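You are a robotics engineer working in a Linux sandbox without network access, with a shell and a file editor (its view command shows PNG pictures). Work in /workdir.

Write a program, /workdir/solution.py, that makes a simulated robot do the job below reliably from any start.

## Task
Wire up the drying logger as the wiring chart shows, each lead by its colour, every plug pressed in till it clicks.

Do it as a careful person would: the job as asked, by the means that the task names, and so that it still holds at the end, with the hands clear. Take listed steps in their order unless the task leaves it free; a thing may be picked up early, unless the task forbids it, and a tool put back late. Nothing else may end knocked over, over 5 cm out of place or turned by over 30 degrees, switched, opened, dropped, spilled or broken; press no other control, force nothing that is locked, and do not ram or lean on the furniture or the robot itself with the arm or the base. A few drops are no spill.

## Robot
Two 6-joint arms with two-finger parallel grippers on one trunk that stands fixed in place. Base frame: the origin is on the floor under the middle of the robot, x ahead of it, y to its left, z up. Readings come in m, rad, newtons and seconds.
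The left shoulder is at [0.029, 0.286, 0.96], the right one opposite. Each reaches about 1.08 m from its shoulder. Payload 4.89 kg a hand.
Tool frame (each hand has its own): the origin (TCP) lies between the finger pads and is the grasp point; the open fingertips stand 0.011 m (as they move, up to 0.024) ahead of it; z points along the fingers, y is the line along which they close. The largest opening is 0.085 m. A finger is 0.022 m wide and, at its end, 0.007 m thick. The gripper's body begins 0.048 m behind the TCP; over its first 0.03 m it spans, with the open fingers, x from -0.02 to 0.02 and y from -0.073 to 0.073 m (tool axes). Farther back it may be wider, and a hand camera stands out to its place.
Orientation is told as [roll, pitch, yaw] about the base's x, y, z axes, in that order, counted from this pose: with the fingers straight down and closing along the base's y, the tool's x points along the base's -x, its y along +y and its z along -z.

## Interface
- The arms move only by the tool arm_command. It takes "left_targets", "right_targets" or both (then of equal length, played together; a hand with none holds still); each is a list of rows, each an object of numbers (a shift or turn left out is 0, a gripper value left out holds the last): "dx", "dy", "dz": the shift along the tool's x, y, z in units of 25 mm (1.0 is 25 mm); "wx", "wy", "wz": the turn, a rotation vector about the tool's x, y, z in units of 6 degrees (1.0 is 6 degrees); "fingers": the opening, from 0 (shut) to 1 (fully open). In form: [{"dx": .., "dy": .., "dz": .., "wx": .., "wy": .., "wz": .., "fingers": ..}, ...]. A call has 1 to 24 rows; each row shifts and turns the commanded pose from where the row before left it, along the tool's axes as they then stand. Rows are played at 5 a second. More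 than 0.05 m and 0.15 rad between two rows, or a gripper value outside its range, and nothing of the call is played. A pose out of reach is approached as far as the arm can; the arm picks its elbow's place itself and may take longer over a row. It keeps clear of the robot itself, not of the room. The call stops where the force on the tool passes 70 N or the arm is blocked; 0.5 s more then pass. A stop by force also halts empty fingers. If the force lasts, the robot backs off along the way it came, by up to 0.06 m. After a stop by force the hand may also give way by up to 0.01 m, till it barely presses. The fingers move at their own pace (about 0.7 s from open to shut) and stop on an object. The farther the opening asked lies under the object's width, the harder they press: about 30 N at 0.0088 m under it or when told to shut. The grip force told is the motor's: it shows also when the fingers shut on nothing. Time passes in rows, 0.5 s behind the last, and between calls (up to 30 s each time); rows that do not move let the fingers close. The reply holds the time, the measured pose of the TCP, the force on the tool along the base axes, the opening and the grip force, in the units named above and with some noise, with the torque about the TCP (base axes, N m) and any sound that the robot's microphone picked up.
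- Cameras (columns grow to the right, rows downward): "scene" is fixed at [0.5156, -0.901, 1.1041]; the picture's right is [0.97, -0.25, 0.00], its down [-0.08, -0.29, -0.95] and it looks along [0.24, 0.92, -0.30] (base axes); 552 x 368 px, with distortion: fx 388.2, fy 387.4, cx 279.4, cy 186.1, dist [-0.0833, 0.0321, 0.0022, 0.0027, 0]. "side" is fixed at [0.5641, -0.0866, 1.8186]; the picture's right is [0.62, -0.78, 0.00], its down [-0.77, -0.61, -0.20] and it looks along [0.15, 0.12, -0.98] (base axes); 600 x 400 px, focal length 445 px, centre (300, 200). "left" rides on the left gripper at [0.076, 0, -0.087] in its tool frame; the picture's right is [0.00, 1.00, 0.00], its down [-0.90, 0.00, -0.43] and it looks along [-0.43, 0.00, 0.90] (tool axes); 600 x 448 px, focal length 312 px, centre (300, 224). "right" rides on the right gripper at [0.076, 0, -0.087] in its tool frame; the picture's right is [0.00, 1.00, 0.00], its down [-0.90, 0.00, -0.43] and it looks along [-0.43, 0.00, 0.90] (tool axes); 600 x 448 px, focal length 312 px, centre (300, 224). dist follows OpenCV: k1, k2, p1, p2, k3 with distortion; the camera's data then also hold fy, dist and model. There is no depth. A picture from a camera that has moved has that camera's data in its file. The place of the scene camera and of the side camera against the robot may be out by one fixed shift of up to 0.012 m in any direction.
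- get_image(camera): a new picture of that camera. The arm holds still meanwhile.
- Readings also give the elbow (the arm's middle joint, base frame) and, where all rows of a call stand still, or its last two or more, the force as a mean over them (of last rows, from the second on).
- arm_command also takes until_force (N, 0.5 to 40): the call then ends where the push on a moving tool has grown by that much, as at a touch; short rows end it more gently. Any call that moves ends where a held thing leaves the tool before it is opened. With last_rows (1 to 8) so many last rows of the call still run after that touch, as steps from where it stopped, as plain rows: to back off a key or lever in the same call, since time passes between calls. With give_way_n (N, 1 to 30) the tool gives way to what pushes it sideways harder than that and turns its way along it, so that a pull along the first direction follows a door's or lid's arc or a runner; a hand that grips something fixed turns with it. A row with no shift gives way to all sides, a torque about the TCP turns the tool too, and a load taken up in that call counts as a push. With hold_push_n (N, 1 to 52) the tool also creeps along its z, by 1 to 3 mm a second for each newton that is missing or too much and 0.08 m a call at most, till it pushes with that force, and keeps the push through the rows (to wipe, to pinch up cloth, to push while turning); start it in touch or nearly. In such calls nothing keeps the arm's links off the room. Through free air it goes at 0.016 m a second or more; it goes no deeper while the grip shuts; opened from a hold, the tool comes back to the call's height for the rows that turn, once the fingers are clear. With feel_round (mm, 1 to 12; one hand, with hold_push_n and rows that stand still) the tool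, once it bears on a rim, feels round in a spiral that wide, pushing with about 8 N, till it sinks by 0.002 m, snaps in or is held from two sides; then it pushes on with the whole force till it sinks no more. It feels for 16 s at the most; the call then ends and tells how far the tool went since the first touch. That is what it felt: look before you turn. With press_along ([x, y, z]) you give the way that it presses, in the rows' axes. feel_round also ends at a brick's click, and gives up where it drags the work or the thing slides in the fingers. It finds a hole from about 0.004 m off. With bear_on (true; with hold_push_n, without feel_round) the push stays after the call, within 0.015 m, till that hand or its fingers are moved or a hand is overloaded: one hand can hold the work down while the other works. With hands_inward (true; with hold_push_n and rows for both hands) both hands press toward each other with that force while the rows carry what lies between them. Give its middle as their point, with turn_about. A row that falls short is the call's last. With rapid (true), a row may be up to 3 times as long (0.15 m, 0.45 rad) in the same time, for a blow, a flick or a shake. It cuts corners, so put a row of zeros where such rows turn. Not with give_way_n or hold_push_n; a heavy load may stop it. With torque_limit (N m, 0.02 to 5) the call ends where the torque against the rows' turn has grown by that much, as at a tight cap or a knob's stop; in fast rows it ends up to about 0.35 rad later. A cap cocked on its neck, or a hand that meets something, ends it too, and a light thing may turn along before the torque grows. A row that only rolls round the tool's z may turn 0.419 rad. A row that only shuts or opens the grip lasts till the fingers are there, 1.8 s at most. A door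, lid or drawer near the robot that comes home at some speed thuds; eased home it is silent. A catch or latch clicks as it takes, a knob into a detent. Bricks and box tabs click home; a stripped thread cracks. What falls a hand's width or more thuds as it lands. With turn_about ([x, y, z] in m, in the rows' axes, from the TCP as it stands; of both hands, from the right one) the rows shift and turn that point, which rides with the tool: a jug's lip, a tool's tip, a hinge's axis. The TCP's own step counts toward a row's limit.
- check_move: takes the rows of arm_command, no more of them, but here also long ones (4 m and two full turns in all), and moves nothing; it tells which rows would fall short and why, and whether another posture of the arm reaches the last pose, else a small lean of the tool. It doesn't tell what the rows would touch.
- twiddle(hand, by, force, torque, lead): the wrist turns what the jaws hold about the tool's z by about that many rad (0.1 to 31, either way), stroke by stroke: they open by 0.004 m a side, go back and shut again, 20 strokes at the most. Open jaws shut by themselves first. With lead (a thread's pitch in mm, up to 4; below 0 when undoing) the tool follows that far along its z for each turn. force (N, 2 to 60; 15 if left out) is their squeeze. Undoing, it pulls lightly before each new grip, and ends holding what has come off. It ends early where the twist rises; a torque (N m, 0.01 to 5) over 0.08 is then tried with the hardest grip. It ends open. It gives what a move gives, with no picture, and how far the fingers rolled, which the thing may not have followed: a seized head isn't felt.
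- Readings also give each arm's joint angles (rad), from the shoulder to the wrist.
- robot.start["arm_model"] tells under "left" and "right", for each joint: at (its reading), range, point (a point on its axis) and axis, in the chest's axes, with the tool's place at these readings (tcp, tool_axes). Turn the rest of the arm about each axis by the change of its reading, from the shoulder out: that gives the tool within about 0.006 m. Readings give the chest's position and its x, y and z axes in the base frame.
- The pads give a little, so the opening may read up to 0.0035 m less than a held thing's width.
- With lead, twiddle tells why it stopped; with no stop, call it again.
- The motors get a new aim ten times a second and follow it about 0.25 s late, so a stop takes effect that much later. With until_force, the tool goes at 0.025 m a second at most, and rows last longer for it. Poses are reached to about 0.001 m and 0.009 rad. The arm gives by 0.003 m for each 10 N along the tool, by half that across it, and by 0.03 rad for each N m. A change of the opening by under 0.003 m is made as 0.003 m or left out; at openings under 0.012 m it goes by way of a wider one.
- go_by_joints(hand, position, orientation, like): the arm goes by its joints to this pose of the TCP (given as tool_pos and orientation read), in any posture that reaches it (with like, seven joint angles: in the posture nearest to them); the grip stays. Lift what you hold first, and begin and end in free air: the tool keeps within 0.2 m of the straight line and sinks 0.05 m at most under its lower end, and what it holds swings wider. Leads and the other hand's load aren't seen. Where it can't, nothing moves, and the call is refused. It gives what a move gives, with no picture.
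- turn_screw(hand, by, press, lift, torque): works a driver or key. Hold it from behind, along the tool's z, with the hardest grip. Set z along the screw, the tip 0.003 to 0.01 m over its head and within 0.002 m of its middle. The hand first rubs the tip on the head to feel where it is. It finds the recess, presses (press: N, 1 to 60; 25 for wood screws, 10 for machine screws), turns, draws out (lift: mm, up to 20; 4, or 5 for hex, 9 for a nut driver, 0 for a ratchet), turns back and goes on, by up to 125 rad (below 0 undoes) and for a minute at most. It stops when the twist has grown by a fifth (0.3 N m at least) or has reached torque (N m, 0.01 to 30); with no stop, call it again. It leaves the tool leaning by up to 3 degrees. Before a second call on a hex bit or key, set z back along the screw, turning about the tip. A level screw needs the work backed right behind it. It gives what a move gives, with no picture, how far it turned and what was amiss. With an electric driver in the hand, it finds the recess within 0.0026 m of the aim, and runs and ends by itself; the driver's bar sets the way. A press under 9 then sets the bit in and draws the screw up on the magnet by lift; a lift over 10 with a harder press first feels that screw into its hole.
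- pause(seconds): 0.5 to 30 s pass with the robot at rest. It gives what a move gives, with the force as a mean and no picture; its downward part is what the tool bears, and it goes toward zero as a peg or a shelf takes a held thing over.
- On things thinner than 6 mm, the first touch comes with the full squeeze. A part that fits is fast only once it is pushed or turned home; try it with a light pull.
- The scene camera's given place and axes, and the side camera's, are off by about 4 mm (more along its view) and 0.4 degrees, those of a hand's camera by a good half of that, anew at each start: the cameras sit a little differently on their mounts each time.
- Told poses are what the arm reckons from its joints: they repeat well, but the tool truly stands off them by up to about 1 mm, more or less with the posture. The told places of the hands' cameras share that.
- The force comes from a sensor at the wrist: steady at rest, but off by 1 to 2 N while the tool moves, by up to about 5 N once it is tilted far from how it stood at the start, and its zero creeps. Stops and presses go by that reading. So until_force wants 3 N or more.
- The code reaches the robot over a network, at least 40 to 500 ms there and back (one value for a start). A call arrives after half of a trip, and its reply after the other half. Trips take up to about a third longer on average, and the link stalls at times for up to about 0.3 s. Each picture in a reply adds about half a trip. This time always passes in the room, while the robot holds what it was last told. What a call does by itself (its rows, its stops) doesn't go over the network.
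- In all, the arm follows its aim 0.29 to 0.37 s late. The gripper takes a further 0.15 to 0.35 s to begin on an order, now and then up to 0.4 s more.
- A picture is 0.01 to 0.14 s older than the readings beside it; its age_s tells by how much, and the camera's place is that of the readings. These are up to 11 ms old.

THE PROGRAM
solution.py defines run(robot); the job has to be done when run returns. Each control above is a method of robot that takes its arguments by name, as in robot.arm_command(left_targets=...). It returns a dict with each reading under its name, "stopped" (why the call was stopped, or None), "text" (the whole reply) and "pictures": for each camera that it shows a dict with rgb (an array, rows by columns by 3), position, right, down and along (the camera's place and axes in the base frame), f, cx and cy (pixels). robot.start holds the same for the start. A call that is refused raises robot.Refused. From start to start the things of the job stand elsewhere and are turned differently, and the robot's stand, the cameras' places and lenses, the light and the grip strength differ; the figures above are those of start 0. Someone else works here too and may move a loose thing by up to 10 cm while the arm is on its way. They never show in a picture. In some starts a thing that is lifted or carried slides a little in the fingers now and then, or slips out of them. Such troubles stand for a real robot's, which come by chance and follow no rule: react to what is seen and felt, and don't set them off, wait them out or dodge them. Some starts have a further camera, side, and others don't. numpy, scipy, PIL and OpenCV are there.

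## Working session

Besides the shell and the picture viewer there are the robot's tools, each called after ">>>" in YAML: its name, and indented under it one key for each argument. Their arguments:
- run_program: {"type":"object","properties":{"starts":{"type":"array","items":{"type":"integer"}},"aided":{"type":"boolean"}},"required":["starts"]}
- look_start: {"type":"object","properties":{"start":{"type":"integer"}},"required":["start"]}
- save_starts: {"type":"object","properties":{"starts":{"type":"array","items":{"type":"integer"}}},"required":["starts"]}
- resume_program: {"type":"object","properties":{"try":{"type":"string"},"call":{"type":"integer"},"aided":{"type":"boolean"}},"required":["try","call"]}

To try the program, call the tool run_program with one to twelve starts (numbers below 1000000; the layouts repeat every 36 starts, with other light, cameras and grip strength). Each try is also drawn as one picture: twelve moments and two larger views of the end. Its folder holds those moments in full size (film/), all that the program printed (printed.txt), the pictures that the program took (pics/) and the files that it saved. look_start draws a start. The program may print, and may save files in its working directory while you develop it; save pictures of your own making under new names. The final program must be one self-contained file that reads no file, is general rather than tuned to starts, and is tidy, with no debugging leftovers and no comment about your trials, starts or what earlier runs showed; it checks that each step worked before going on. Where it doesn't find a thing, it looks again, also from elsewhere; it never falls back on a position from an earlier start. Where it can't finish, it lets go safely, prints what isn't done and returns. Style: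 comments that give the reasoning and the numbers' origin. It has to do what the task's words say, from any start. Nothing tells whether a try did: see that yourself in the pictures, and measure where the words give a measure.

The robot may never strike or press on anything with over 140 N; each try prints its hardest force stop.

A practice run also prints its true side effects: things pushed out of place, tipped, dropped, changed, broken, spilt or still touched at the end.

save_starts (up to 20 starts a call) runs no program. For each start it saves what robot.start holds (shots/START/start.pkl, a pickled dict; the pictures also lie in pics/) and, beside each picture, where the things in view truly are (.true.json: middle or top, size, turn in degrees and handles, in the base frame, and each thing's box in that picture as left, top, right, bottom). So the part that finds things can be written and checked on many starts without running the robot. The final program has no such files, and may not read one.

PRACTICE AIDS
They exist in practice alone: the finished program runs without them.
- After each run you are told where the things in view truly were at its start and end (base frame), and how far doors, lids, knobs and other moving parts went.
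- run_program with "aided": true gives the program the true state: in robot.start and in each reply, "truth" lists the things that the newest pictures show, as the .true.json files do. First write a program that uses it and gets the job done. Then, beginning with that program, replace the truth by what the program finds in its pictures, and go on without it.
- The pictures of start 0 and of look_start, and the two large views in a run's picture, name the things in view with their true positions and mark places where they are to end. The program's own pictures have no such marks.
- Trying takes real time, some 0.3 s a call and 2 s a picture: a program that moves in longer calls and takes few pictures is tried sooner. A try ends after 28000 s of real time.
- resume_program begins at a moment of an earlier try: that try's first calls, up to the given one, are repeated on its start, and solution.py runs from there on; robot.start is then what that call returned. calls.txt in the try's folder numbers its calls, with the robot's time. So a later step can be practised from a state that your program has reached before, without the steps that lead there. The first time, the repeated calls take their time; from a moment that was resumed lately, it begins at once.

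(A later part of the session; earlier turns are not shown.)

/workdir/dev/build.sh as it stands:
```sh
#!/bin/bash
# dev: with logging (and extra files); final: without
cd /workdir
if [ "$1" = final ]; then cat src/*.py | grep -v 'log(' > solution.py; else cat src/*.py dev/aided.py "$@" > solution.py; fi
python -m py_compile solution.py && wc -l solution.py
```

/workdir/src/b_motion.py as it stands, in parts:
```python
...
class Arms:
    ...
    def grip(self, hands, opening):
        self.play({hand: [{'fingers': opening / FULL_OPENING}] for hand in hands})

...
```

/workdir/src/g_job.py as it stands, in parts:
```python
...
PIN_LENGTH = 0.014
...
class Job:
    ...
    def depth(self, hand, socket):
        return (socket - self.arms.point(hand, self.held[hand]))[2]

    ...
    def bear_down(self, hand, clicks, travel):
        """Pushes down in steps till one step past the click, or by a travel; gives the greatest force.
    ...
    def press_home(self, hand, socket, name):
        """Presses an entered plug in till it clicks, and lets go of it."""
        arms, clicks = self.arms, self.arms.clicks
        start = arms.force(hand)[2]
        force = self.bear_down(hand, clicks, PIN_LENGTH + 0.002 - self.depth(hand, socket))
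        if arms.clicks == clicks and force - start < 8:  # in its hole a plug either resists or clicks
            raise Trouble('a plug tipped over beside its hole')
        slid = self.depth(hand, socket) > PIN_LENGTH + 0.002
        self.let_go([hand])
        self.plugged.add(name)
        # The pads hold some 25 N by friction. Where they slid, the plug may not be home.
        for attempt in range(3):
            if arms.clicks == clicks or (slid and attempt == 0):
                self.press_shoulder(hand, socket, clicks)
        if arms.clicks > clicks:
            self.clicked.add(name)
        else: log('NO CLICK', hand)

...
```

>>> run_program:
  starts: [181,182,183,184,186,187,188,189,190,191,193,200]

```text
start 181: the program ran to its end; ended at 643 s after 332 calls; force stops 0; side effects: none; picture: runs/032_start181/film.png
truly, at the start (base frame, m): green lead middle [0.684, 0.167, 0.743]; green plug middle [0.802, 0.164, 0.746], turned -106.0 degrees; green plug middle [0.787, 0.11, 0.746], turned -106.0 degrees; blue lead middle [0.646, 0.314, 0.743]; blue plug middle [0.763, 0.33, 0.746], turned -96.0 degrees; blue plug middle [0.757, 0.274, 0.746], turned -96.0 degrees; white lead middle [0.665, -0.053, 0.743]; white plug middle [0.782, -0.036, 0.746], turned -96.0 degrees; white plug middle [0.776, -0.092, 0.746], turned -96.0 degrees; yellow lead middle [0.7, -0.351, 0.743]; yellow plug middle [0.815, -0.325, 0.746], turned -91.0 degrees; yellow plug middle [0.813, -0.381, 0.746], turned -91.0 degrees; red lead middle [0.632, -0.187, 0.742]; red plug middle [0.743, -0.147, 0.746], turned -84.0 degrees; red plug middle [0.749, -0.203, 0.746], turned -84.0 degrees
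truly, at the end (base frame, m): green lead middle [0.863, 0.223, 0.796]; green plug middle [0.885, 0.33, 0.797], turned 84.0 degrees; green plug middle [0.885, 0.115, 0.801], turned 103.0 degrees; blue lead middle [0.858, 0.108, 0.798]; blue plug middle [0.885, 0.215, 0.797], turned 84.0 degrees; blue plug middle [0.885, 0.001, 0.801], turned 106.0 degrees; white lead middle [0.859, -0.052, 0.794]; white plug middle [0.885, 0.039, 0.801], turned 79.0 degrees; white plug middle [0.885, -0.16, 0.797], turned 100.0 degrees; yellow lead middle [0.865, -0.138, 0.794]; yellow plug middle [0.885, -0.037, 0.801], turned 82.0 degrees; yellow plug middle [0.885, -0.255, 0.797], turned 101.0 degrees; red lead middle [0.866, -0.212, 0.81]; red plug middle [0.885, -0.075, 0.801], turned 84.0 degrees; red plug middle [0.885, -0.35, 0.797], turned 101.0 degrees
All ten plugs clicked home.

start 182: the program ran to its end; ended at 600 s after 315 calls; force stops 0; side effects: none; picture: runs/032_start182/film.png
truly, at the start (base frame, m): green lead middle [0.634, 0.134, 0.744]; green plug middle [0.752, 0.149, 0.747], turned -98.0 degrees; green plug middle [0.744, 0.091, 0.746], turned -97.0 degrees; blue lead middle [0.654, 0.268, 0.743]; blue plug middle [0.77, 0.287, 0.746], turned -95.0 degrees; blue plug middle [0.765, 0.231, 0.746], turned -95.0 degrees; white lead middle [0.711, 0.088, 0.743]; white plug middle [0.824, 0.055, 0.746], turned -120.0 degrees; white plug middle [0.796, 0.007, 0.746], turned -120.0 degrees; yellow lead middle [0.615, -0.272, 0.742]; yellow plug middle [0.733, -0.263, 0.746], turned -100.0 degrees; yellow plug middle [0.724, -0.318, 0.746], turned -100.0 degrees; red lead middle [0.614, -0.085, 0.742]; red plug middle [0.731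, -0.098, 0.746], turned -110.0 degrees; red plug middle [0.712, -0.15, 0.746], turned -110.0 degrees
truly, at the end (base frame, m): green lead middle [0.858, 0.223, 0.798]; green plug middle [0.885, 0.33, 0.797], turned 79.0 degrees; green plug middle [0.885, 0.115, 0.801], turned 108.0 degrees; blue lead middle [0.86, 0.101, 0.794]; blue plug middle [0.885, 0.215, 0.797], turned 83.0 degrees; blue plug middle [0.885, 0.001, 0.801], turned 104.0 degrees; white lead middle [0.856, -0.06, 0.797]; white plug middle [0.885, 0.039, 0.801], turned 82.0 degrees; white plug middle [0.885, -0.16, 0.797], turned 102.0 degrees; yellow lead middle [0.862, -0.134, 0.793]; yellow plug middle [0.885, -0.037, 0.801], turned 80.0 degrees; yellow plug middle [0.885, -0.255, 0.797], turned 101.0 degrees; red lead middle [0.867, -0.212, 0.808]; red plug middle [0.885, -0.075, 0.801], turned 83.0 degrees; red plug middle [0.885, -0.35, 0.797], turned 101.0 degrees
All ten plugs clicked home.

start 183: the program ran to its end; ended at 641 s after 347 calls; force stops 0; side effects: none; picture: runs/032_start183/film.png
truly, at the start (base frame, m): green lead middle [0.626, 0.084, 0.742]; green plug middle [0.733, 0.133, 0.746], turned -79.0 degrees; green plug middle [0.743, 0.079, 0.746], turned -79.0 degrees; blue lead middle [0.679, 0.346, 0.743]; blue plug middle [0.792, 0.377, 0.746], turned -88.0 degrees; blue plug middle [0.794, 0.321, 0.746], turned -88.0 degrees; white lead middle [0.702, 0.109, 0.744]; white plug middle [0.815, 0.134, 0.746], turned -84.0 degrees; white plug middle [0.821, 0.079, 0.746], turned -84.0 degrees; yellow lead middle [0.653, -0.288, 0.743]; yellow plug middle [0.76, -0.238, 0.746], turned -79.0 degrees; yellow plug middle [0.77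, -0.293, 0.746], turned -79.0 degrees; red lead middle [0.699, -0.06, 0.743]; red plug middle [0.808, -0.106, 0.746], turned -127.0 degrees; red plug middle [0.774, -0.151, 0.746], turned -127.0 degrees
truly, at the end (base frame, m): green lead middle [0.866, 0.224, 0.796]; green plug middle [0.885, 0.33, 0.797], turned 84.0 degrees; green plug middle [0.885, 0.115, 0.801], turned 105.0 degrees; blue lead middle [0.86, 0.106, 0.798]; blue plug middle [0.885, 0.215, 0.797], turned 86.0 degrees; blue plug middle [0.885, 0.001, 0.801], turned 106.0 degrees; white lead middle [0.864, -0.048, 0.798]; white plug middle [0.885, 0.039, 0.801], turned 83.0 degrees; white plug middle [0.885, -0.16, 0.797], turned 105.0 degrees; yellow lead middle [0.861, -0.147, 0.798]; yellow plug middle [0.885, -0.037, 0.801], turned 82.0 degrees; yellow plug middle [0.885, -0.255, 0.797], turned 100.0 degrees; red lead middle [0.868, -0.21, 0.811]; red plug middle [0.885, -0.075, 0.801], turned 80.0 degrees; red plug middle [0.885, -0.35, 0.797], turned 99.0 degrees
All ten plugs clicked home.

start 184: the program ran to its end; ended at 723 s after 323 calls; force stops 0; side effects: none; picture: runs/032_start184/film.png
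truly, at the start (base frame, m): green lead middle [0.64, 0.182, 0.743]; green plug middle [0.757, 0.169, 0.746], turned -110.0 degrees; green plug middle [0.738, 0.116, 0.746], turned -110.0 degrees; blue lead middle [0.681, 0.327, 0.743]; blue plug middle [0.79, 0.371, 0.746], turned -82.0 degrees; blue plug middle [0.798, 0.316, 0.746], turned -82.0 degrees; white lead middle [0.683, -0.013, 0.743]; white plug middle [0.798, -0.037, 0.746], turned -115.0 degrees; white plug middle [0.774, -0.088, 0.746], turned -115.0 degrees; yellow lead middle [0.695, -0.364, 0.743]; yellow plug middle [0.808, -0.329, 0.746], turned -87.0 degrees; yellow plug middle [0.811, -0.385, 0.746], turned -87.0 degrees; red lead middle [0.7, -0.194, 0.743]; red plug middle [0.818, -0.192, 0.746], turned -103.0 degrees; red plug middle [0.806, -0.247, 0.746], turned -103.0 degrees
truly, at the end (base frame, m): green lead middle [0.86, 0.221, 0.796]; green plug middle [0.885, 0.33, 0.797], turned 82.0 degrees; green plug middle [0.885, 0.115, 0.801], turned 104.0 degrees; blue lead middle [0.863, 0.105, 0.799]; blue plug middle [0.885, 0.215, 0.797], turned 82.0 degrees; blue plug middle [0.885, 0.001, 0.801], turned 106.0 degrees; white lead middle [0.863, -0.046, 0.799]; white plug middle [0.885, 0.039, 0.801], turned 83.0 degrees; white plug middle [0.885, -0.16, 0.797], turned 106.0 degrees; yellow lead middle [0.862, -0.147, 0.797]; yellow plug middle [0.885, -0.037, 0.801], turned 81.0 degrees; yellow plug middle [0.885, -0.255, 0.797], turned 100.0 degrees; red lead middle [0.869, -0.212, 0.807]; red plug middle [0.885, -0.075, 0.801], turned 81.0 degrees; red plug middle [0.885, -0.35, 0.797], turned 100.0 degrees
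All ten plugs clicked home.

start 186: the program ran to its end; ended at 626 s after 327 calls; force stops 0; side effects: none; picture: runs/032_start186/film.png
truly, at the start (base frame, m): green lead middle [0.693, 0.16, 0.743]; green plug middle [0.793, 0.221, 0.746], turned -72.0 degrees; green plug middle [0.81, 0.168, 0.746], turned -72.0 degrees; blue lead middle [0.704, 0.395, 0.743]; blue plug middle [0.822, 0.394, 0.746], turned -104.0 degrees; blue plug middle [0.808, 0.34, 0.746], turned -104.0 degrees; white lead middle [0.693, -0.045, 0.746]; white plug middle [0.788, 0.03, 0.746], turned -64.0 degrees; white plug middle [0.812, -0.019, 0.746], turned -64.0 degrees; yellow lead middle [0.667, -0.373, 0.743]; yellow plug middle [0.747, -0.286, 0.746], turned -56.0 degrees; yellow plug middle [0.778, -0.332, 0.746], turned -56.0 degrees; red lead middle [0.617, -0.088, 0.742]; red plug middle [0.734, -0.071, 0.746], turned -95.0 degrees; red plug middle [0.728, -0.126, 0.746], turned -95.0 degrees
truly, at the end (base frame, m): green lead middle [0.86, 0.221, 0.796]; green plug middle [0.885, 0.33, 0.797], turned 82.0 degrees; green plug middle [0.885, 0.115, 0.801], turned 106.0 degrees; blue lead middle [0.857, 0.107, 0.8]; blue plug middle [0.885, 0.215, 0.797], turned 86.0 degrees; blue plug middle [0.885, 0.001, 0.801], turned 105.0 degrees; white lead middle [0.857, -0.057, 0.796]; white plug middle [0.885, 0.039, 0.801], turned 78.0 degrees; white plug middle [0.885, -0.16, 0.797], turned 102.0 degrees; yellow lead middle [0.852, -0.146, 0.802]; yellow plug middle [0.885, -0.037, 0.801], turned 80.0 degrees; yellow plug middle [0.885, -0.255, 0.797], turned 106.0 degrees; red lead middle [0.861, -0.211, 0.815]; red plug middle [0.885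, -0.075, 0.801], turned 80.0 degrees; red plug middle [0.885, -0.35, 0.797], turned 106.0 degrees
All ten plugs clicked home.

start 187: the program ran to its end; ended at 635 s after 297 calls; force stops 0; side effects: none; picture: runs/032_start187/film.png
truly, at the start (base frame, m): green lead middle [0.673, 0.107, 0.743]; green plug middle [0.786, 0.137, 0.746], turned -89.0 degrees; green plug middle [0.788, 0.082, 0.746], turned -89.0 degrees; blue lead middle [0.674, 0.295, 0.743]; blue plug middle [0.787, 0.329, 0.746], turned -87.0 degrees; blue plug middle [0.79, 0.273, 0.746], turned -87.0 degrees; white lead middle [0.678, -0.105, 0.743]; white plug middle [0.76, -0.02, 0.746], turned -57.0 degrees; white plug middle [0.79, -0.067, 0.746], turned -57.0 degrees; yellow lead middle [0.646, -0.381, 0.743]; yellow plug middle [0.719, -0.288, 0.746], turned -52.0 degrees; yellow plug middle [0.753, -0.332, 0.746], turned -52.0 degrees; red lead middle [0.701, -0.227, 0.743]; red plug middle [0.802, -0.173, 0.746], turned -70.0 degrees; red plug middle [0.821, -0.225, 0.746], turned -70.0 degrees
truly, at the end (base frame, m): green lead middle [0.864, 0.223, 0.796]; green plug middle [0.885, 0.33, 0.797], turned 85.0 degrees; green plug middle [0.885, 0.115, 0.801], turned 105.0 degrees; blue lead middle [0.861, 0.1, 0.794]; blue plug middle [0.885, 0.215, 0.797], turned 84.0 degrees; blue plug middle [0.885, 0.001, 0.801], turned 104.0 degrees; white lead middle [0.856, -0.061, 0.796]; white plug middle [0.885, 0.039, 0.801], turned 81.0 degrees; white plug middle [0.885, -0.16, 0.797], turned 100.0 degrees; yellow lead middle [0.857, -0.146, 0.8]; yellow plug middle [0.885, -0.037, 0.801], turned 82.0 degrees; yellow plug middle [0.885, -0.255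, 0.797], turned 102.0 degrees; red lead middle [0.869, -0.211, 0.809]; red plug middle [0.885, -0.075, 0.801], turned 83.0 degrees; red plug middle [0.885, -0.35, 0.797], turned 99.0 degrees
All ten plugs clicked home.

start 188: the program ran to its end; ended at 651 s after 322 calls; force stops 0; side effects: none; picture: runs/032_start188/film.png
truly, at the start (base frame, m): green lead middle [0.622, 0.174, 0.742]; green plug middle [0.738, 0.154, 0.746], turned -114.0 degrees; green plug middle [0.716, 0.103, 0.746], turned -114.0 degrees; blue lead middle [0.71, 0.308, 0.743]; blue plug middle [0.826, 0.284, 0.746], turned -115.0 degrees; blue plug middle [0.802, 0.233, 0.746], turned -115.0 degrees; white lead middle [0.691, -0.004, 0.744]; white plug middle [0.808, 0.019, 0.746], turned -92.0 degrees; white plug middle [0.803, -0.039, 0.747], turned -94.0 degrees; yellow lead middle [0.698, -0.321, 0.743]; yellow plug middle [0.816, -0.318, 0.746], turned -102.0 degrees; yellow plug middle [0.804, -0.372, 0.746], turned -102.0 degrees; red lead middle [0.707, -0.089, 0.743]; red plug middle [0.818, -0.13, 0.746], turned -124.0 degrees; red plug middle [0.787, -0.176, 0.746], turned -124.0 degrees
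truly, at the end (base frame, m): green lead middle [0.862, 0.219, 0.797]; green plug middle [0.885, 0.33, 0.797], turned 81.0 degrees; green plug middle [0.885, 0.115, 0.801], turned 104.0 degrees; blue lead middle [0.861, 0.101, 0.794]; blue plug middle [0.885, 0.215, 0.797], turned 84.0 degrees; blue plug middle [0.885, 0.001, 0.801], turned 104.0 degrees; white lead middle [0.86, -0.063, 0.797]; white plug middle [0.885, 0.039, 0.801], turned 81.0 degrees; white plug middle [0.885, -0.16, 0.797], turned 104.0 degrees; yellow lead middle [0.859, -0.135, 0.793]; yellow plug middle [0.885, -0.037, 0.801], turned 79.0 degrees; yellow plug middle [0.885, -0.255, 0.797], turned 100.0 degrees; red lead middle [0.865, -0.212, 0.81]; red plug middle [0.885, -0.075, 0.801], turned 80.0 degrees; red plug middle [0.885, -0.35, 0.797], turned 100.0 degrees
All ten plugs clicked home.

start 189: the program ran to its end; ended at 565 s after 288 calls; force stops 0; side effects: none; picture: runs/032_start189/film.png
truly, at the start (base frame, m): green lead middle [0.666, 0.051, 0.743]; green plug middle [0.74, 0.143, 0.746], turned -53.0 degrees; green plug middle [0.774, 0.098, 0.746], turned -54.0 degrees; blue lead middle [0.595, 0.281, 0.741]; blue plug middle [0.71, 0.308, 0.746], turned -90.0 degrees; blue plug middle [0.71, 0.253, 0.746], turned -90.0 degrees; white lead middle [0.672, -0.022, 0.744]; white plug middle [0.786, 0.011, 0.746], turned -82.0 degrees; white plug middle [0.787, -0.04, 0.746], turned -88.0 degrees; yellow lead middle [0.594, -0.284, 0.74]; yellow plug middle [0.709, -0.259, 0.746], turned -91.0 degrees; yellow plug middle [0.708, -0.314, 0.746], turned -91.0 degrees; red lead middle [0.71, -0.172, 0.743]; red plug middle [0.827, -0.187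, 0.746], turned -111.0 degrees; red plug middle [0.807, -0.239, 0.746], turned -111.0 degrees
truly, at the end (base frame, m): green lead middle [0.861, 0.222, 0.797]; green plug middle [0.885, 0.33, 0.797], turned 84.0 degrees; green plug middle [0.885, 0.115, 0.801], turned 103.0 degrees; blue lead middle [0.858, 0.108, 0.797]; blue plug middle [0.885, 0.215, 0.797], turned 80.0 degrees; blue plug middle [0.885, 0.001, 0.801], turned 106.0 degrees; white lead middle [0.855, -0.054, 0.793]; white plug middle [0.885, 0.039, 0.801], turned 68.0 degrees; white plug middle [0.885, -0.16, 0.797], turned 99.0 degrees; yellow lead middle [0.853, -0.146, 0.801]; yellow plug middle [0.885, -0.037, 0.801], turned 72.0 degrees; yellow plug middle [0.885, -0.255, 0.797], turned 104.0 degrees; red lead middle [0.869, -0.212, 0.808]; red plug middle [0.885, -0.075, 0.801], turned 80.0 degrees; red plug middle [0.885, -0.35, 0.797], turned 98.0 degrees
All ten plugs clicked home.

start 190: the program ran to its end; ended at 827 s after 375 calls; force stops 0; side effects: none; picture: runs/032_start190/film.png
truly, at the start (base frame, m): green lead middle [0.617, 0.141, 0.742]; green plug middle [0.734, 0.142, 0.746], turned -103.0 degrees; green plug middle [0.722, 0.088, 0.746], turned -103.0 degrees; blue lead middle [0.709, 0.327, 0.743]; blue plug middle [0.82, 0.368, 0.746], turned -84.0 degrees; blue plug middle [0.826, 0.312, 0.746], turned -84.0 degrees; white lead middle [0.691, 0.023, 0.743]; white plug middle [0.811, 0.022, 0.746], turned -108.0 degrees; white plug middle [0.793, -0.031, 0.746], turned -108.0 degrees; yellow lead middle [0.7, -0.424, 0.743]; yellow plug middle [0.787, -0.344, 0.746], turned -61.0 degrees; yellow plug middle [0.814, -0.394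, 0.746], turned -61.0 degrees; red lead middle [0.642, -0.143, 0.743]; red plug middle [0.749, -0.094, 0.746], turned -79.0 degrees; red plug middle [0.76, -0.149, 0.746], turned -79.0 degrees
truly, at the end (base frame, m): green lead middle [0.858, 0.221, 0.797]; green plug middle [0.885, 0.33, 0.797], turned 78.0 degrees; green plug middle [0.885, 0.115, 0.801], turned 103.0 degrees; blue lead middle [0.861, 0.105, 0.797]; blue plug middle [0.885, 0.215, 0.797], turned 82.0 degrees; blue plug middle [0.885, 0.001, 0.801], turned 103.0 degrees; white lead middle [0.861, -0.049, 0.792]; white plug middle [0.885, 0.039, 0.801], turned 81.0 degrees; white plug middle [0.885, -0.16, 0.797], turned 101.0 degrees; yellow lead middle [0.862, -0.136, 0.793]; yellow plug middle [0.885, -0.037, 0.801], turned 81.0 degrees; yellow plug middle [0.885, -0.255, 0.797], turned 99.0 degrees; red lead middle [0.868, -0.217, 0.813]; red plug middle [0.885, -0.075, 0.801], turned 83.0 degrees; red plug middle [0.885, -0.35, 0.797], turned -33.0 degrees
Trying again: a plug tipped over beside its hole.
All ten plugs clicked home.

start 191: the program ran to its end; ended at 677 s after 349 calls; force stops 0; side effects: none; picture: runs/032_start191/film.png
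truly, at the start (base frame, m): green lead middle [0.665, 0.076, 0.743]; green plug middle [0.768, 0.133, 0.746], turned -75.0 degrees; green plug middle [0.782, 0.079, 0.746], turned -75.0 degrees; blue lead middle [0.703, 0.364, 0.743]; blue plug middle [0.819, 0.345, 0.746], turned -113.0 degrees; blue plug middle [0.798, 0.294, 0.746], turned -113.0 degrees; white lead middle [0.679, -0.07, 0.743]; white plug middle [0.786, -0.019, 0.746], turned -77.0 degrees; white plug middle [0.796, -0.074, 0.746], turned -79.0 degrees; yellow lead middle [0.701, -0.315, 0.743]; yellow plug middle [0.819, -0.314, 0.746], turned -103.0 degrees; yellow plug middle [0.806, -0.368, 0.746], turned -103.0 degrees; red lead middle [0.714, -0.186, 0.743]; red plug middle [0.827, -0.148, 0.746], turned -81.0 degrees; red plug middle [0.829, -0.203, 0.746], turned -87.0 degrees
truly, at the end (base frame, m): green lead middle [0.859, 0.221, 0.797]; green plug middle [0.885, 0.33, 0.797], turned 81.0 degrees; green plug middle [0.885, 0.115, 0.801], turned 105.0 degrees; blue lead middle [0.864, 0.097, 0.794]; blue plug middle [0.885, 0.215, 0.797], turned 83.0 degrees; blue plug middle [0.885, 0.001, 0.801], turned 103.0 degrees; white lead middle [0.858, -0.059, 0.797]; white plug middle [0.885, 0.039, 0.801], turned 84.0 degrees; white plug middle [0.885, -0.16, 0.797], turned 100.0 degrees; yellow lead middle [0.862, -0.143, 0.797]; yellow plug middle [0.885, -0.037, 0.801], turned 79.0 degrees; yellow plug middle [0.885, -0.255, 0.797], turned 103.0 degrees; red lead middle [0.869, -0.211, 0.808]; red plug middle [0.885, -0.075, 0.801], turned 84.0 degrees; red plug middle [0.885, -0.35, 0.797], turned 99.0 degrees
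All ten plugs clicked home.

start 193: the program ran to its end; ended at 608 s after 319 calls; force stops 0; side effects: none; picture: runs/032_start193/film.png
truly, at the start (base frame, m): green lead middle [0.697, 0.123, 0.744]; green plug middle [0.813, 0.147, 0.746], turned -92.0 degrees; green plug middle [0.81, 0.09, 0.746], turned -92.0 degrees; blue lead middle [0.68, 0.214, 0.743]; blue plug middle [0.788, 0.263, 0.746], turned -80.0 degrees; blue plug middle [0.797, 0.208, 0.746], turned -80.0 degrees; white lead middle [0.663, -0.013, 0.743]; white plug middle [0.781, -0.019, 0.746], turned -107.0 degrees; white plug middle [0.765, -0.073, 0.746], turned -107.0 degrees; yellow lead middle [0.673, -0.293, 0.743]; yellow plug middle [0.79, -0.275, 0.746], turned -95.0 degrees; yellow plug middle [0.785, -0.331, 0.746], turned -95.0 degrees; red lead middle [0.633, -0.151, 0.742]; red plug middle [0.75, -0.134, 0.746], turned -96.0 degrees; red plug middle [0.745, -0.19, 0.746], turned -96.0 degrees
truly, at the end (base frame, m): green lead middle [0.864, 0.219, 0.796]; green plug middle [0.885, 0.33, 0.797], turned 83.0 degrees; green plug middle [0.885, 0.115, 0.801], turned 101.0 degrees; blue lead middle [0.86, 0.108, 0.797]; blue plug middle [0.885, 0.215, 0.797], turned 82.0 degrees; blue plug middle [0.885, 0.001, 0.801], turned 101.0 degrees; white lead middle [0.858, -0.053, 0.792]; white plug middle [0.885, 0.039, 0.801], turned 82.0 degrees; white plug middle [0.885, -0.16, 0.797], turned 99.0 degrees; yellow lead middle [0.862, -0.134, 0.793]; yellow plug middle [0.885, -0.037, 0.801], turned 82.0 degrees; yellow plug middle [0.885, -0.255, 0.797], turned 100.0 degrees; red lead middle [0.866, -0.213, 0.809]; red plug middle [0.885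, -0.075, 0.801], turned 79.0 degrees; red plug middle [0.885, -0.35, 0.797], turned 102.0 degrees
All ten plugs clicked home.

start 200: the program ran to its end; ended at 549 s after 288 calls; force stops 0; side effects: none; picture: runs/032_start200/film.png
truly, at the start (base frame, m): green lead middle [0.644, 0.184, 0.743]; green plug middle [0.759, 0.159, 0.746], turned -116.0 degrees; green plug middle [0.735, 0.109, 0.746], turned -116.0 degrees; blue lead middle [0.643, 0.351, 0.743]; blue plug middle [0.759, 0.33, 0.746], turned -114.0 degrees; blue plug middle [0.736, 0.279, 0.746], turned -114.0 degrees; white lead middle [0.662, -0.063, 0.743]; white plug middle [0.746, 0.019, 0.746], turned -59.0 degrees; white plug middle [0.775, -0.029, 0.746], turned -58.0 degrees; yellow lead middle [0.675, -0.307, 0.743]; yellow plug middle [0.787, -0.269, 0.746], turned -85.0 degrees; yellow plug middle [0.792, -0.324, 0.746], turned -85.0 degrees; red lead middle [0.685, -0.189, 0.743]; red plug middle [0.801, -0.155, 0.746], turned -81.0 degrees; red plug middle [0.798, -0.204, 0.746], turned -88.0 degrees
truly, at the end (base frame, m): green lead middle [0.863, 0.218, 0.797]; green plug middle [0.885, 0.33, 0.797], turned 82.0 degrees; green plug middle [0.885, 0.115, 0.801], turned 104.0 degrees; blue lead middle [0.86, 0.11, 0.798]; blue plug middle [0.885, 0.215, 0.797], turned 82.0 degrees; blue plug middle [0.885, 0.001, 0.801], turned 104.0 degrees; white lead middle [0.858, -0.051, 0.792]; white plug middle [0.885, 0.039, 0.801], turned 81.0 degrees; white plug middle [0.885, -0.16, 0.797], turned 100.0 degrees; yellow lead middle [0.861, -0.146, 0.797]; yellow plug middle [0.885, -0.037, 0.801], turned 81.0 degrees; yellow plug middle [0.885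, -0.255, 0.797], turned 100.0 degrees; red lead middle [0.869, -0.212, 0.808]; red plug middle [0.885, -0.075, 0.801], turned 79.0 degrees; red plug middle [0.885, -0.35, 0.797], turned 93.0 degrees
All ten plugs clicked home.
```

View /workdir/runs/032_start190/film.png

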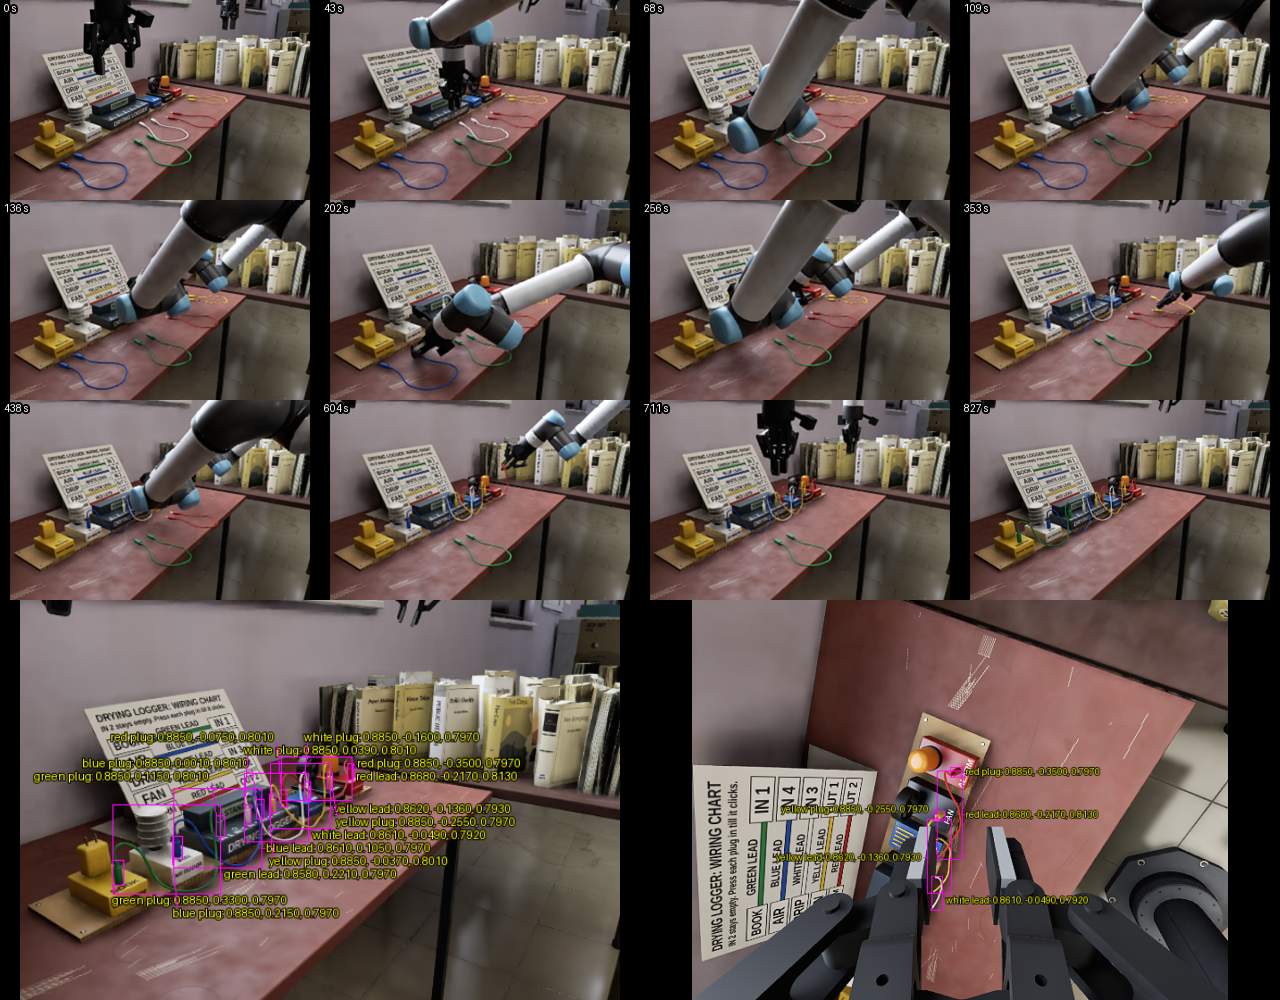

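```bash
cd /workdir && ls runs/032_start190 runs/032_start190/pics | tr '\n' ' ' | cut -c1-3000; echo; grep get_image runs/032_start190/calls.txt | tr '\n' ';' | sed 's/ s get_image//g'
```

```text
runs/032_start190: calls.txt film film.png pics printed.txt solution.py  runs/032_start190/pics: 000_left.json 000_left.png 000_right.json 000_right.png 000_scene.json 000_scene.png 000_side.json 000_side.png 002_left.json 002_left.png 003_right.json 003_right.png 005_left.json 005_left.png 006_right.json 006_right.png 009_left.json 009_left.png 010_right.json 010_right.png 013_left.json 013_left.png 014_right.json 014_right.png 018_left.json 018_left.png 019_right.json 019_right.png 023_left.json 023_left.png 024_right.json 024_right.png 027_left.json 027_left.png 028_right.json 028_right.png 031_left.json 031_left.png 035_left.json 035_left.png 047_right.json 047_right.png 061_left.json 061_left.png 062_right.json 062_right.png 092_left.json 092_left.png 093_right.json 093_right.png 095_left.json 095_left.png 096_right.json 096_right.png 099_left.json 099_left.png 110_left.json 110_left.png 111_right.json 111_right.png 113_left.json 113_left.png 114_right.json 114_right.png 118_right.json 118_right.png 128_left.json 128_left.png 140_right.json 140_right.png 141_left.json 141_left.png 176_left.json 176_left.png 177_right.json 177_right.png 179_left.json 179_left.png 180_right.json 180_right.png 182_right.json 182_right.png 193_left.json 193_left.png 194_right.json 194_right.png 196_left.json 196_left.png 197_right.json 197_right.png 200_left.json 200_left.png 210_right.json 210_right.png 221_left.json 221_left.png 223_right.json 223_right.png 255_left.json 255_left.png 256_right.json 256_right.png 259_left.json 259_left.png 260_right.json 260_right.png 263_left.json 263_left.png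 273_right.json 273_right.png 284_left.json 284_left.png 285_right.json 285_right.png 330_left.json 330_left.png 331_right.json 331_right.png 333_left.json 333_left.png 334_right.json 334_right.png 338_right.json 338_right.png 348_right.json 348_right.png 370_left.json 370_left.png 371_right.json 371_right.png 373_left.json 373_left.png 374_right.json 374_right.png 377_right.json 377_right.png 386_left.json 386_left.png 397_right.json 397_right.png 398_left.json 398_left.png 421_left.json 421_left.png 422_right.json 422_right.png 424_left.json 424_left.png 425_right.json 425_right.png 

2 1.9;3 2.4;5 4.8;6 5.2;8 8.3;9 8.8;11 11.5;12 11.9;15 20.7;16 21.1;19 31.6;20 32.0;22 34.2;23 34.7;25 43.1;28 53.5;37 72.5;47 94.7;48 95.2;71 148.4;72 148.9;74 151.1;75 151.5;77 160.0;86 180.0;87 180.4;89 182.6;90 183.1;93 194.2;102 212.3;112 235.2;113 235.7;143 303.5;144 304.0;146 306.2;147 306.6;149 314.6;158 336.1;159 336.5;161 338.7;162 339.1;165 350.3;174 369.5;184 391.3;185 391.7;215 459.7;216 460.1;218 462.3;219 462.7;222 473.6;231 491.8;241 513.7;242 514.3;284 624.0;285 624.5;287 626.6;288 627.1;291 639.0;301 662.0;321 711.3;322 711.8;324 714.1;325 714.5;328 725.2;337 743.9;347 766.0;348 766.5;370 818.2;371 818.6;373 820.8;374 821.3;
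```

```bash
cd /workdir && python - <<'EOF'
import cv2,numpy as np
d='runs/032_start190/pics/'
ims=[cv2.imread(d+n+'.png') for n in ('273_right','285_right','334_right','348_right')]
cv2.imwrite('v/o.png',np.vstack([np.hstack(ims[:2]),np.hstack(ims[2:])]))
EOF
sed -n 242,284p runs/032_start190/calls.txt | tr '\n' ';' | sed 's/ s arm_command//g'
```

```text
242 514.3 s get_image;243 516.2;244 517.4;245 520.9;246 522.4;247 525.5;248 528.0;249 530.4;250 531.5;251 534.8;252 536.2;253 538.5;254 539.8;255 542.2;256 543.6;257 546.0;258 547.5;259 550.0;260 553.1;261 555.3;262 556.9;263 558.5;264 560.0;265 561.6;266 564.2;267 567.4;268 569.6;269 572.4;270 573.9;271 575.5;272 578.1;273 579.6;274 581.1;275 589.9;276 592.4;277 598.2;278 604.5;279 610.2;280 612.4;281 614.3;282 620.2;283 623.7;284 624.0 s get_image;
```

View /workdir/v/o.png

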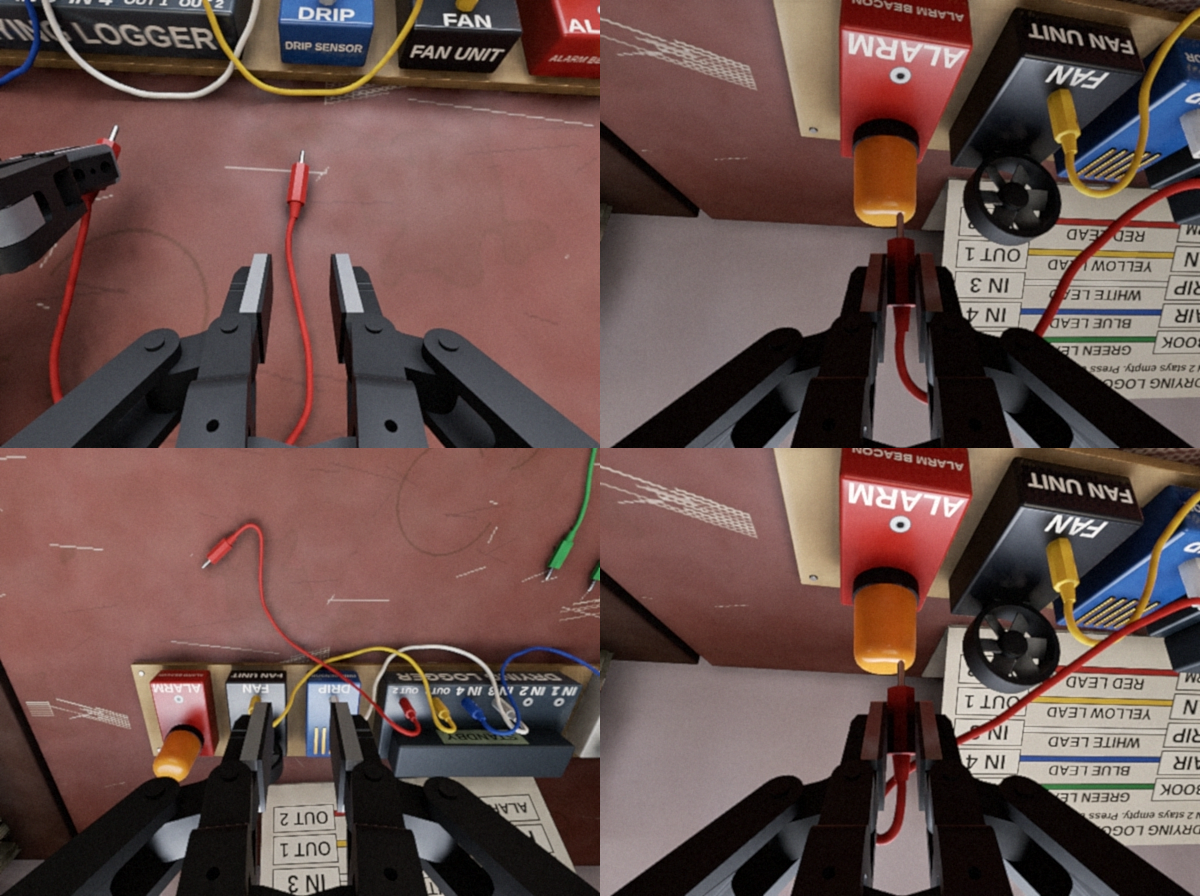

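```bash
cd /workdir && cp solution.py dev/final_v1.py && cat > solution.py <<'EOF'
def run(robot):
    print({k: robot.start[k] for k in robot.start if k.startswith('right') or k in ('stopped', 'heard')})
    r = robot.get_image(camera='right')
    print([t for t in r.get('truth', []) if 'red plug' in t['name']])
    robot.get_image(camera='left')
EOF
```

```text
(no output)
```

>>> resume_program:
  try: "032_start190"
  call: 274
  aided: true

```text
start 190: the program ran to its end; ended at 582 s after 2 calls; force stops 0; side effects: dl red lead b is still touched; dl yellow lead is still touched; picture: runs/033_start190/film.png
truly, at the start (base frame, m): green lead middle [0.617, 0.141, 0.742]; green plug middle [0.734, 0.142, 0.746], turned -103.0 degrees; green plug middle [0.722, 0.088, 0.746], turned -103.0 degrees; blue lead middle [0.709, 0.327, 0.743]; blue plug middle [0.82, 0.368, 0.746], turned -84.0 degrees; blue plug middle [0.826, 0.312, 0.746], turned -84.0 degrees; white lead middle [0.691, 0.023, 0.743]; white plug middle [0.811, 0.022, 0.746], turned -108.0 degrees; white plug middle [0.793, -0.031, 0.746], turned -108.0 degrees; yellow lead middle [0.7, -0.424, 0.743]; yellow plug middle [0.787, -0.344, 0.746], turned -61.0 degrees; yellow plug middle [0.814, -0.394, 0.746], turned -61.0 degrees; red lead middle [0.642, -0.143, 0.743]; red plug middle [0.749, -0.094, 0.746], turned -79.0 degrees; red plug middle [0.76, -0.149, 0.746], turned -79.0 degrees
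truly, at the end (base frame, m): green lead middle [0.617, 0.141, 0.742]; green plug middle [0.734, 0.142, 0.746], turned -103.0 degrees; green plug middle [0.722, 0.087, 0.747], turned -103.0 degrees; blue lead middle [0.861, 0.105, 0.797]; blue plug middle [0.885, 0.215, 0.797], turned 82.0 degrees; blue plug middle [0.885, 0.001, 0.801], turned 103.0 degrees; white lead middle [0.86, -0.049, 0.792]; white plug middle [0.885, 0.039, 0.801], turned 81.0 degrees; white plug middle [0.885, -0.16, 0.797], turned 101.0 degrees; yellow lead middle [0.863, -0.134, 0.794]; yellow plug middle [0.885, -0.037, 0.801], turned 81.0 degrees; yellow plug middle [0.885, -0.255, 0.797], turned 99.0 degrees; red lead middle [0.868, -0.209, 0.813]; red plug middle [0.885, -0.075, 0.801], turned 83.0 degrees; red plug middle [0.884, -0.35, 0.801], turned 103.0 degrees; wiring chart middle [1.15, -0.043, 0.873], turned -86.0 degrees
{'stopped': None, 'right_tool_pos': [0.8648, -0.3533, 0.8131], 'right_orientation': [-0.012, -0.81, 0.182], 'right_ft_force': [-4.4, 0.4, 21.8], 'right_wrist_torque': [-0.1, -0.76, -0.11], 'right_gripper_width': 0.0129, 'right_grip_force': 25.7, 'right_joint angles': [-0.154, 0.876, 0.0, 1.663, 3.323, 1.342, -0.236], 'right_elbow': [0.3839, -0.463, 1.2321], "right joints allow a turn about the tool's z of": [3.142, -2.793]}
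[{'name': 'red plug', 'centre': [0.885, -0.075, 0.801], 'size': [0.013, 0.013, 0.052], 'yaw': 83.0, 'tilt': 0, 'foot_top_z': [0.775, 0.827]}, {'name': 'red plug', 'centre': [0.884, -0.35, 0.801], 'size': [0.013, 0.013, 0.052], 'yaw': 103.0, 'tilt': 2, 'foot_top_z': [0.775, 0.827]}]
```

```bash
cd /workdir && cp dev/final_v1.py solution.py && grep -B12 'tipped' runs/*/log.txt | cut -c1-170 | tail -70; python - <<'EOF'
import glob,re,numpy as np
# presses without a click in the hand: force of last enter push, max force in bear_down, free force (touch push)
R=[]
for f in sorted(glob.glob('/workdir/runs/0[23]*/log.txt')):
    L=open(f).read().splitlines(); last={}; first={}; cur=None
    for l in L+['end']:
        w=l.replace('[',' ').replace(']',' ').split()
        if not w: continue
        if w[0]=='bear' and not (cur and cur['sh']):
            if cur is None or cur['h']!=w[1]:
                if cur: R.append(cur)
                cur=dict(h=w[1],f=[],click=False,sh=False,start=last.get(w[1]),first=first.get(w[1]),run=f.split('/')[3])
            cur['f'].append(float(w[3])); cur['click']|='snap' in l
        elif w[0]=='SHOULDER':
            if cur: cur['sh']=True
        elif w[0]=='bear':
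            if w[1]!=cur['h']:
                R.append(cur); cur=dict(h=w[1],f=[float(w[3])],click='snap' in l,sh=False,start=last.get(w[1]),first=first.get(w[1]),run=f.split('/')[3])
        else:
            if cur and w[0] in('---','ring','end','TROUBLE'): R.append(cur); cur=None
            if w[0]=='ring': first.pop(w[1],None)
            if w[0]=='push': last[w[1]]=float(w[6]); first.setdefault(w[1],float(w[6]))
N=[r for r in R if not r['click'] and r['start'] is not None]
print(len(R),len(N))
N.sort(key=lambda r:max(r['f'])-r['start'])
for r in N[:14]: print(r['run'],r['h'],'touch',r['first'],'start',r['start'],r['f'])
print('min max force - touch', sorted(round(max(r['f'])-r['first'],1) for r in N)[:10])
EOF
```

```text
565 15
022_start133 left touch 1.8 start 13.9 [9.9, 17.0, 21.8, 22.1]
031_start215 right touch 0.4 start 11.7 [8.4, 15.2, 20.4, 21.5]
026_start179 left touch 1.7 start 8.6 [15.6, 21.8, 23.1]
026_start175 left touch 4.1 start 10.8 [17.8, 24.3, 24.7, 26.6]
026_start179 left touch 1.8 start 6.4 [15.1, 21.6, 23.0]
020_start78 left touch 1.8 start 7.1 [15.2, 20.8, 22.3, 23.9]
021_start96 right touch 2.2 start 6.5 [8.7, 14.1, 19.8, 24.5, 23.2]
031_start199 left touch 0.9 start 6.1 [13.8, 20.9, 22.0, 24.1]
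020_start96 right touch 0.9 start 1.7 [8.5, 14.4, 22.1, 25.9, 29.5]
028_start7 left touch -3.6 start 3.3 [8.8, 16.9, 19.7, 25.7, 36.0]
028_start4 right touch 3.0 start 5.8 [13.4, 18.7, 28.2, 37.7, 47.5]
028_start2 left touch 3.5 start 5.7 [13.3, 20.7, 32.0, 40.5, 50.6]
028_start2 left touch 2.7 start 5.4 [12.2, 22.3, 32.6, 40.5, 50.4]
028_start7 left touch -3.9 start 0.8 [10.4, 19.5, 29.6, 38.7, 46.7]
min max force - touch [20.3, 21.1, 21.2, 21.4, 22.1, 22.3, 22.5, 23.2, 28.6, 39.6]
```

```bash
cd /workdir && python - <<'EOF'
p='src/g_job.py'; s=open(p).read()
a='''        start = arms.force(hand)[2]
        force = self.bear_down(hand, clicks, PIN_LENGTH + 0.002 - self.depth(hand, socket))
        if arms.clicks == clicks and force - start < 8:  # in its hole a plug either resists or clicks
'''
b='''        force = self.bear_down(hand, clicks, PIN_LENGTH + 0.002 - self.depth(hand, socket))
        # In its hole a plug clicks, or bears all that the pads' friction holds: 20 N with a weak grip.
        if arms.clicks == clicks and force - self.free_force[hand][2] < 14:
'''
assert s.count(a)==1; s=s.replace(a,b)
a="        # The pads hold some 25 N by friction. Where they slid, the plug may not be home.\n"
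b="        # Where the pads slid along the plug, it may not be home.\n"
assert s.count(a)==1; s=s.replace(a,b)
open(p,'w').write(s)
EOF
dev/build.sh final; diff dev/final_v1.py solution.py; cp solution.py dev/final_v2.py
```

```text
1312 solution.py
1070d1069
<         start = arms.force(hand)[2]
1072c1071,1072
<         if arms.clicks == clicks and force - start < 8:  # in its hole a plug either resists or clicks
---
>         # In its hole a plug clicks, or bears all that the pads' friction holds: 20 N with a weak grip.
>         if arms.clicks == clicks and force - self.free_force[hand][2] < 14:
1077c1077
<         # The pads hold some 25 N by friction. Where they slid, the plug may not be home.
---
>         # Where the pads slid along the plug, it may not be home.
```

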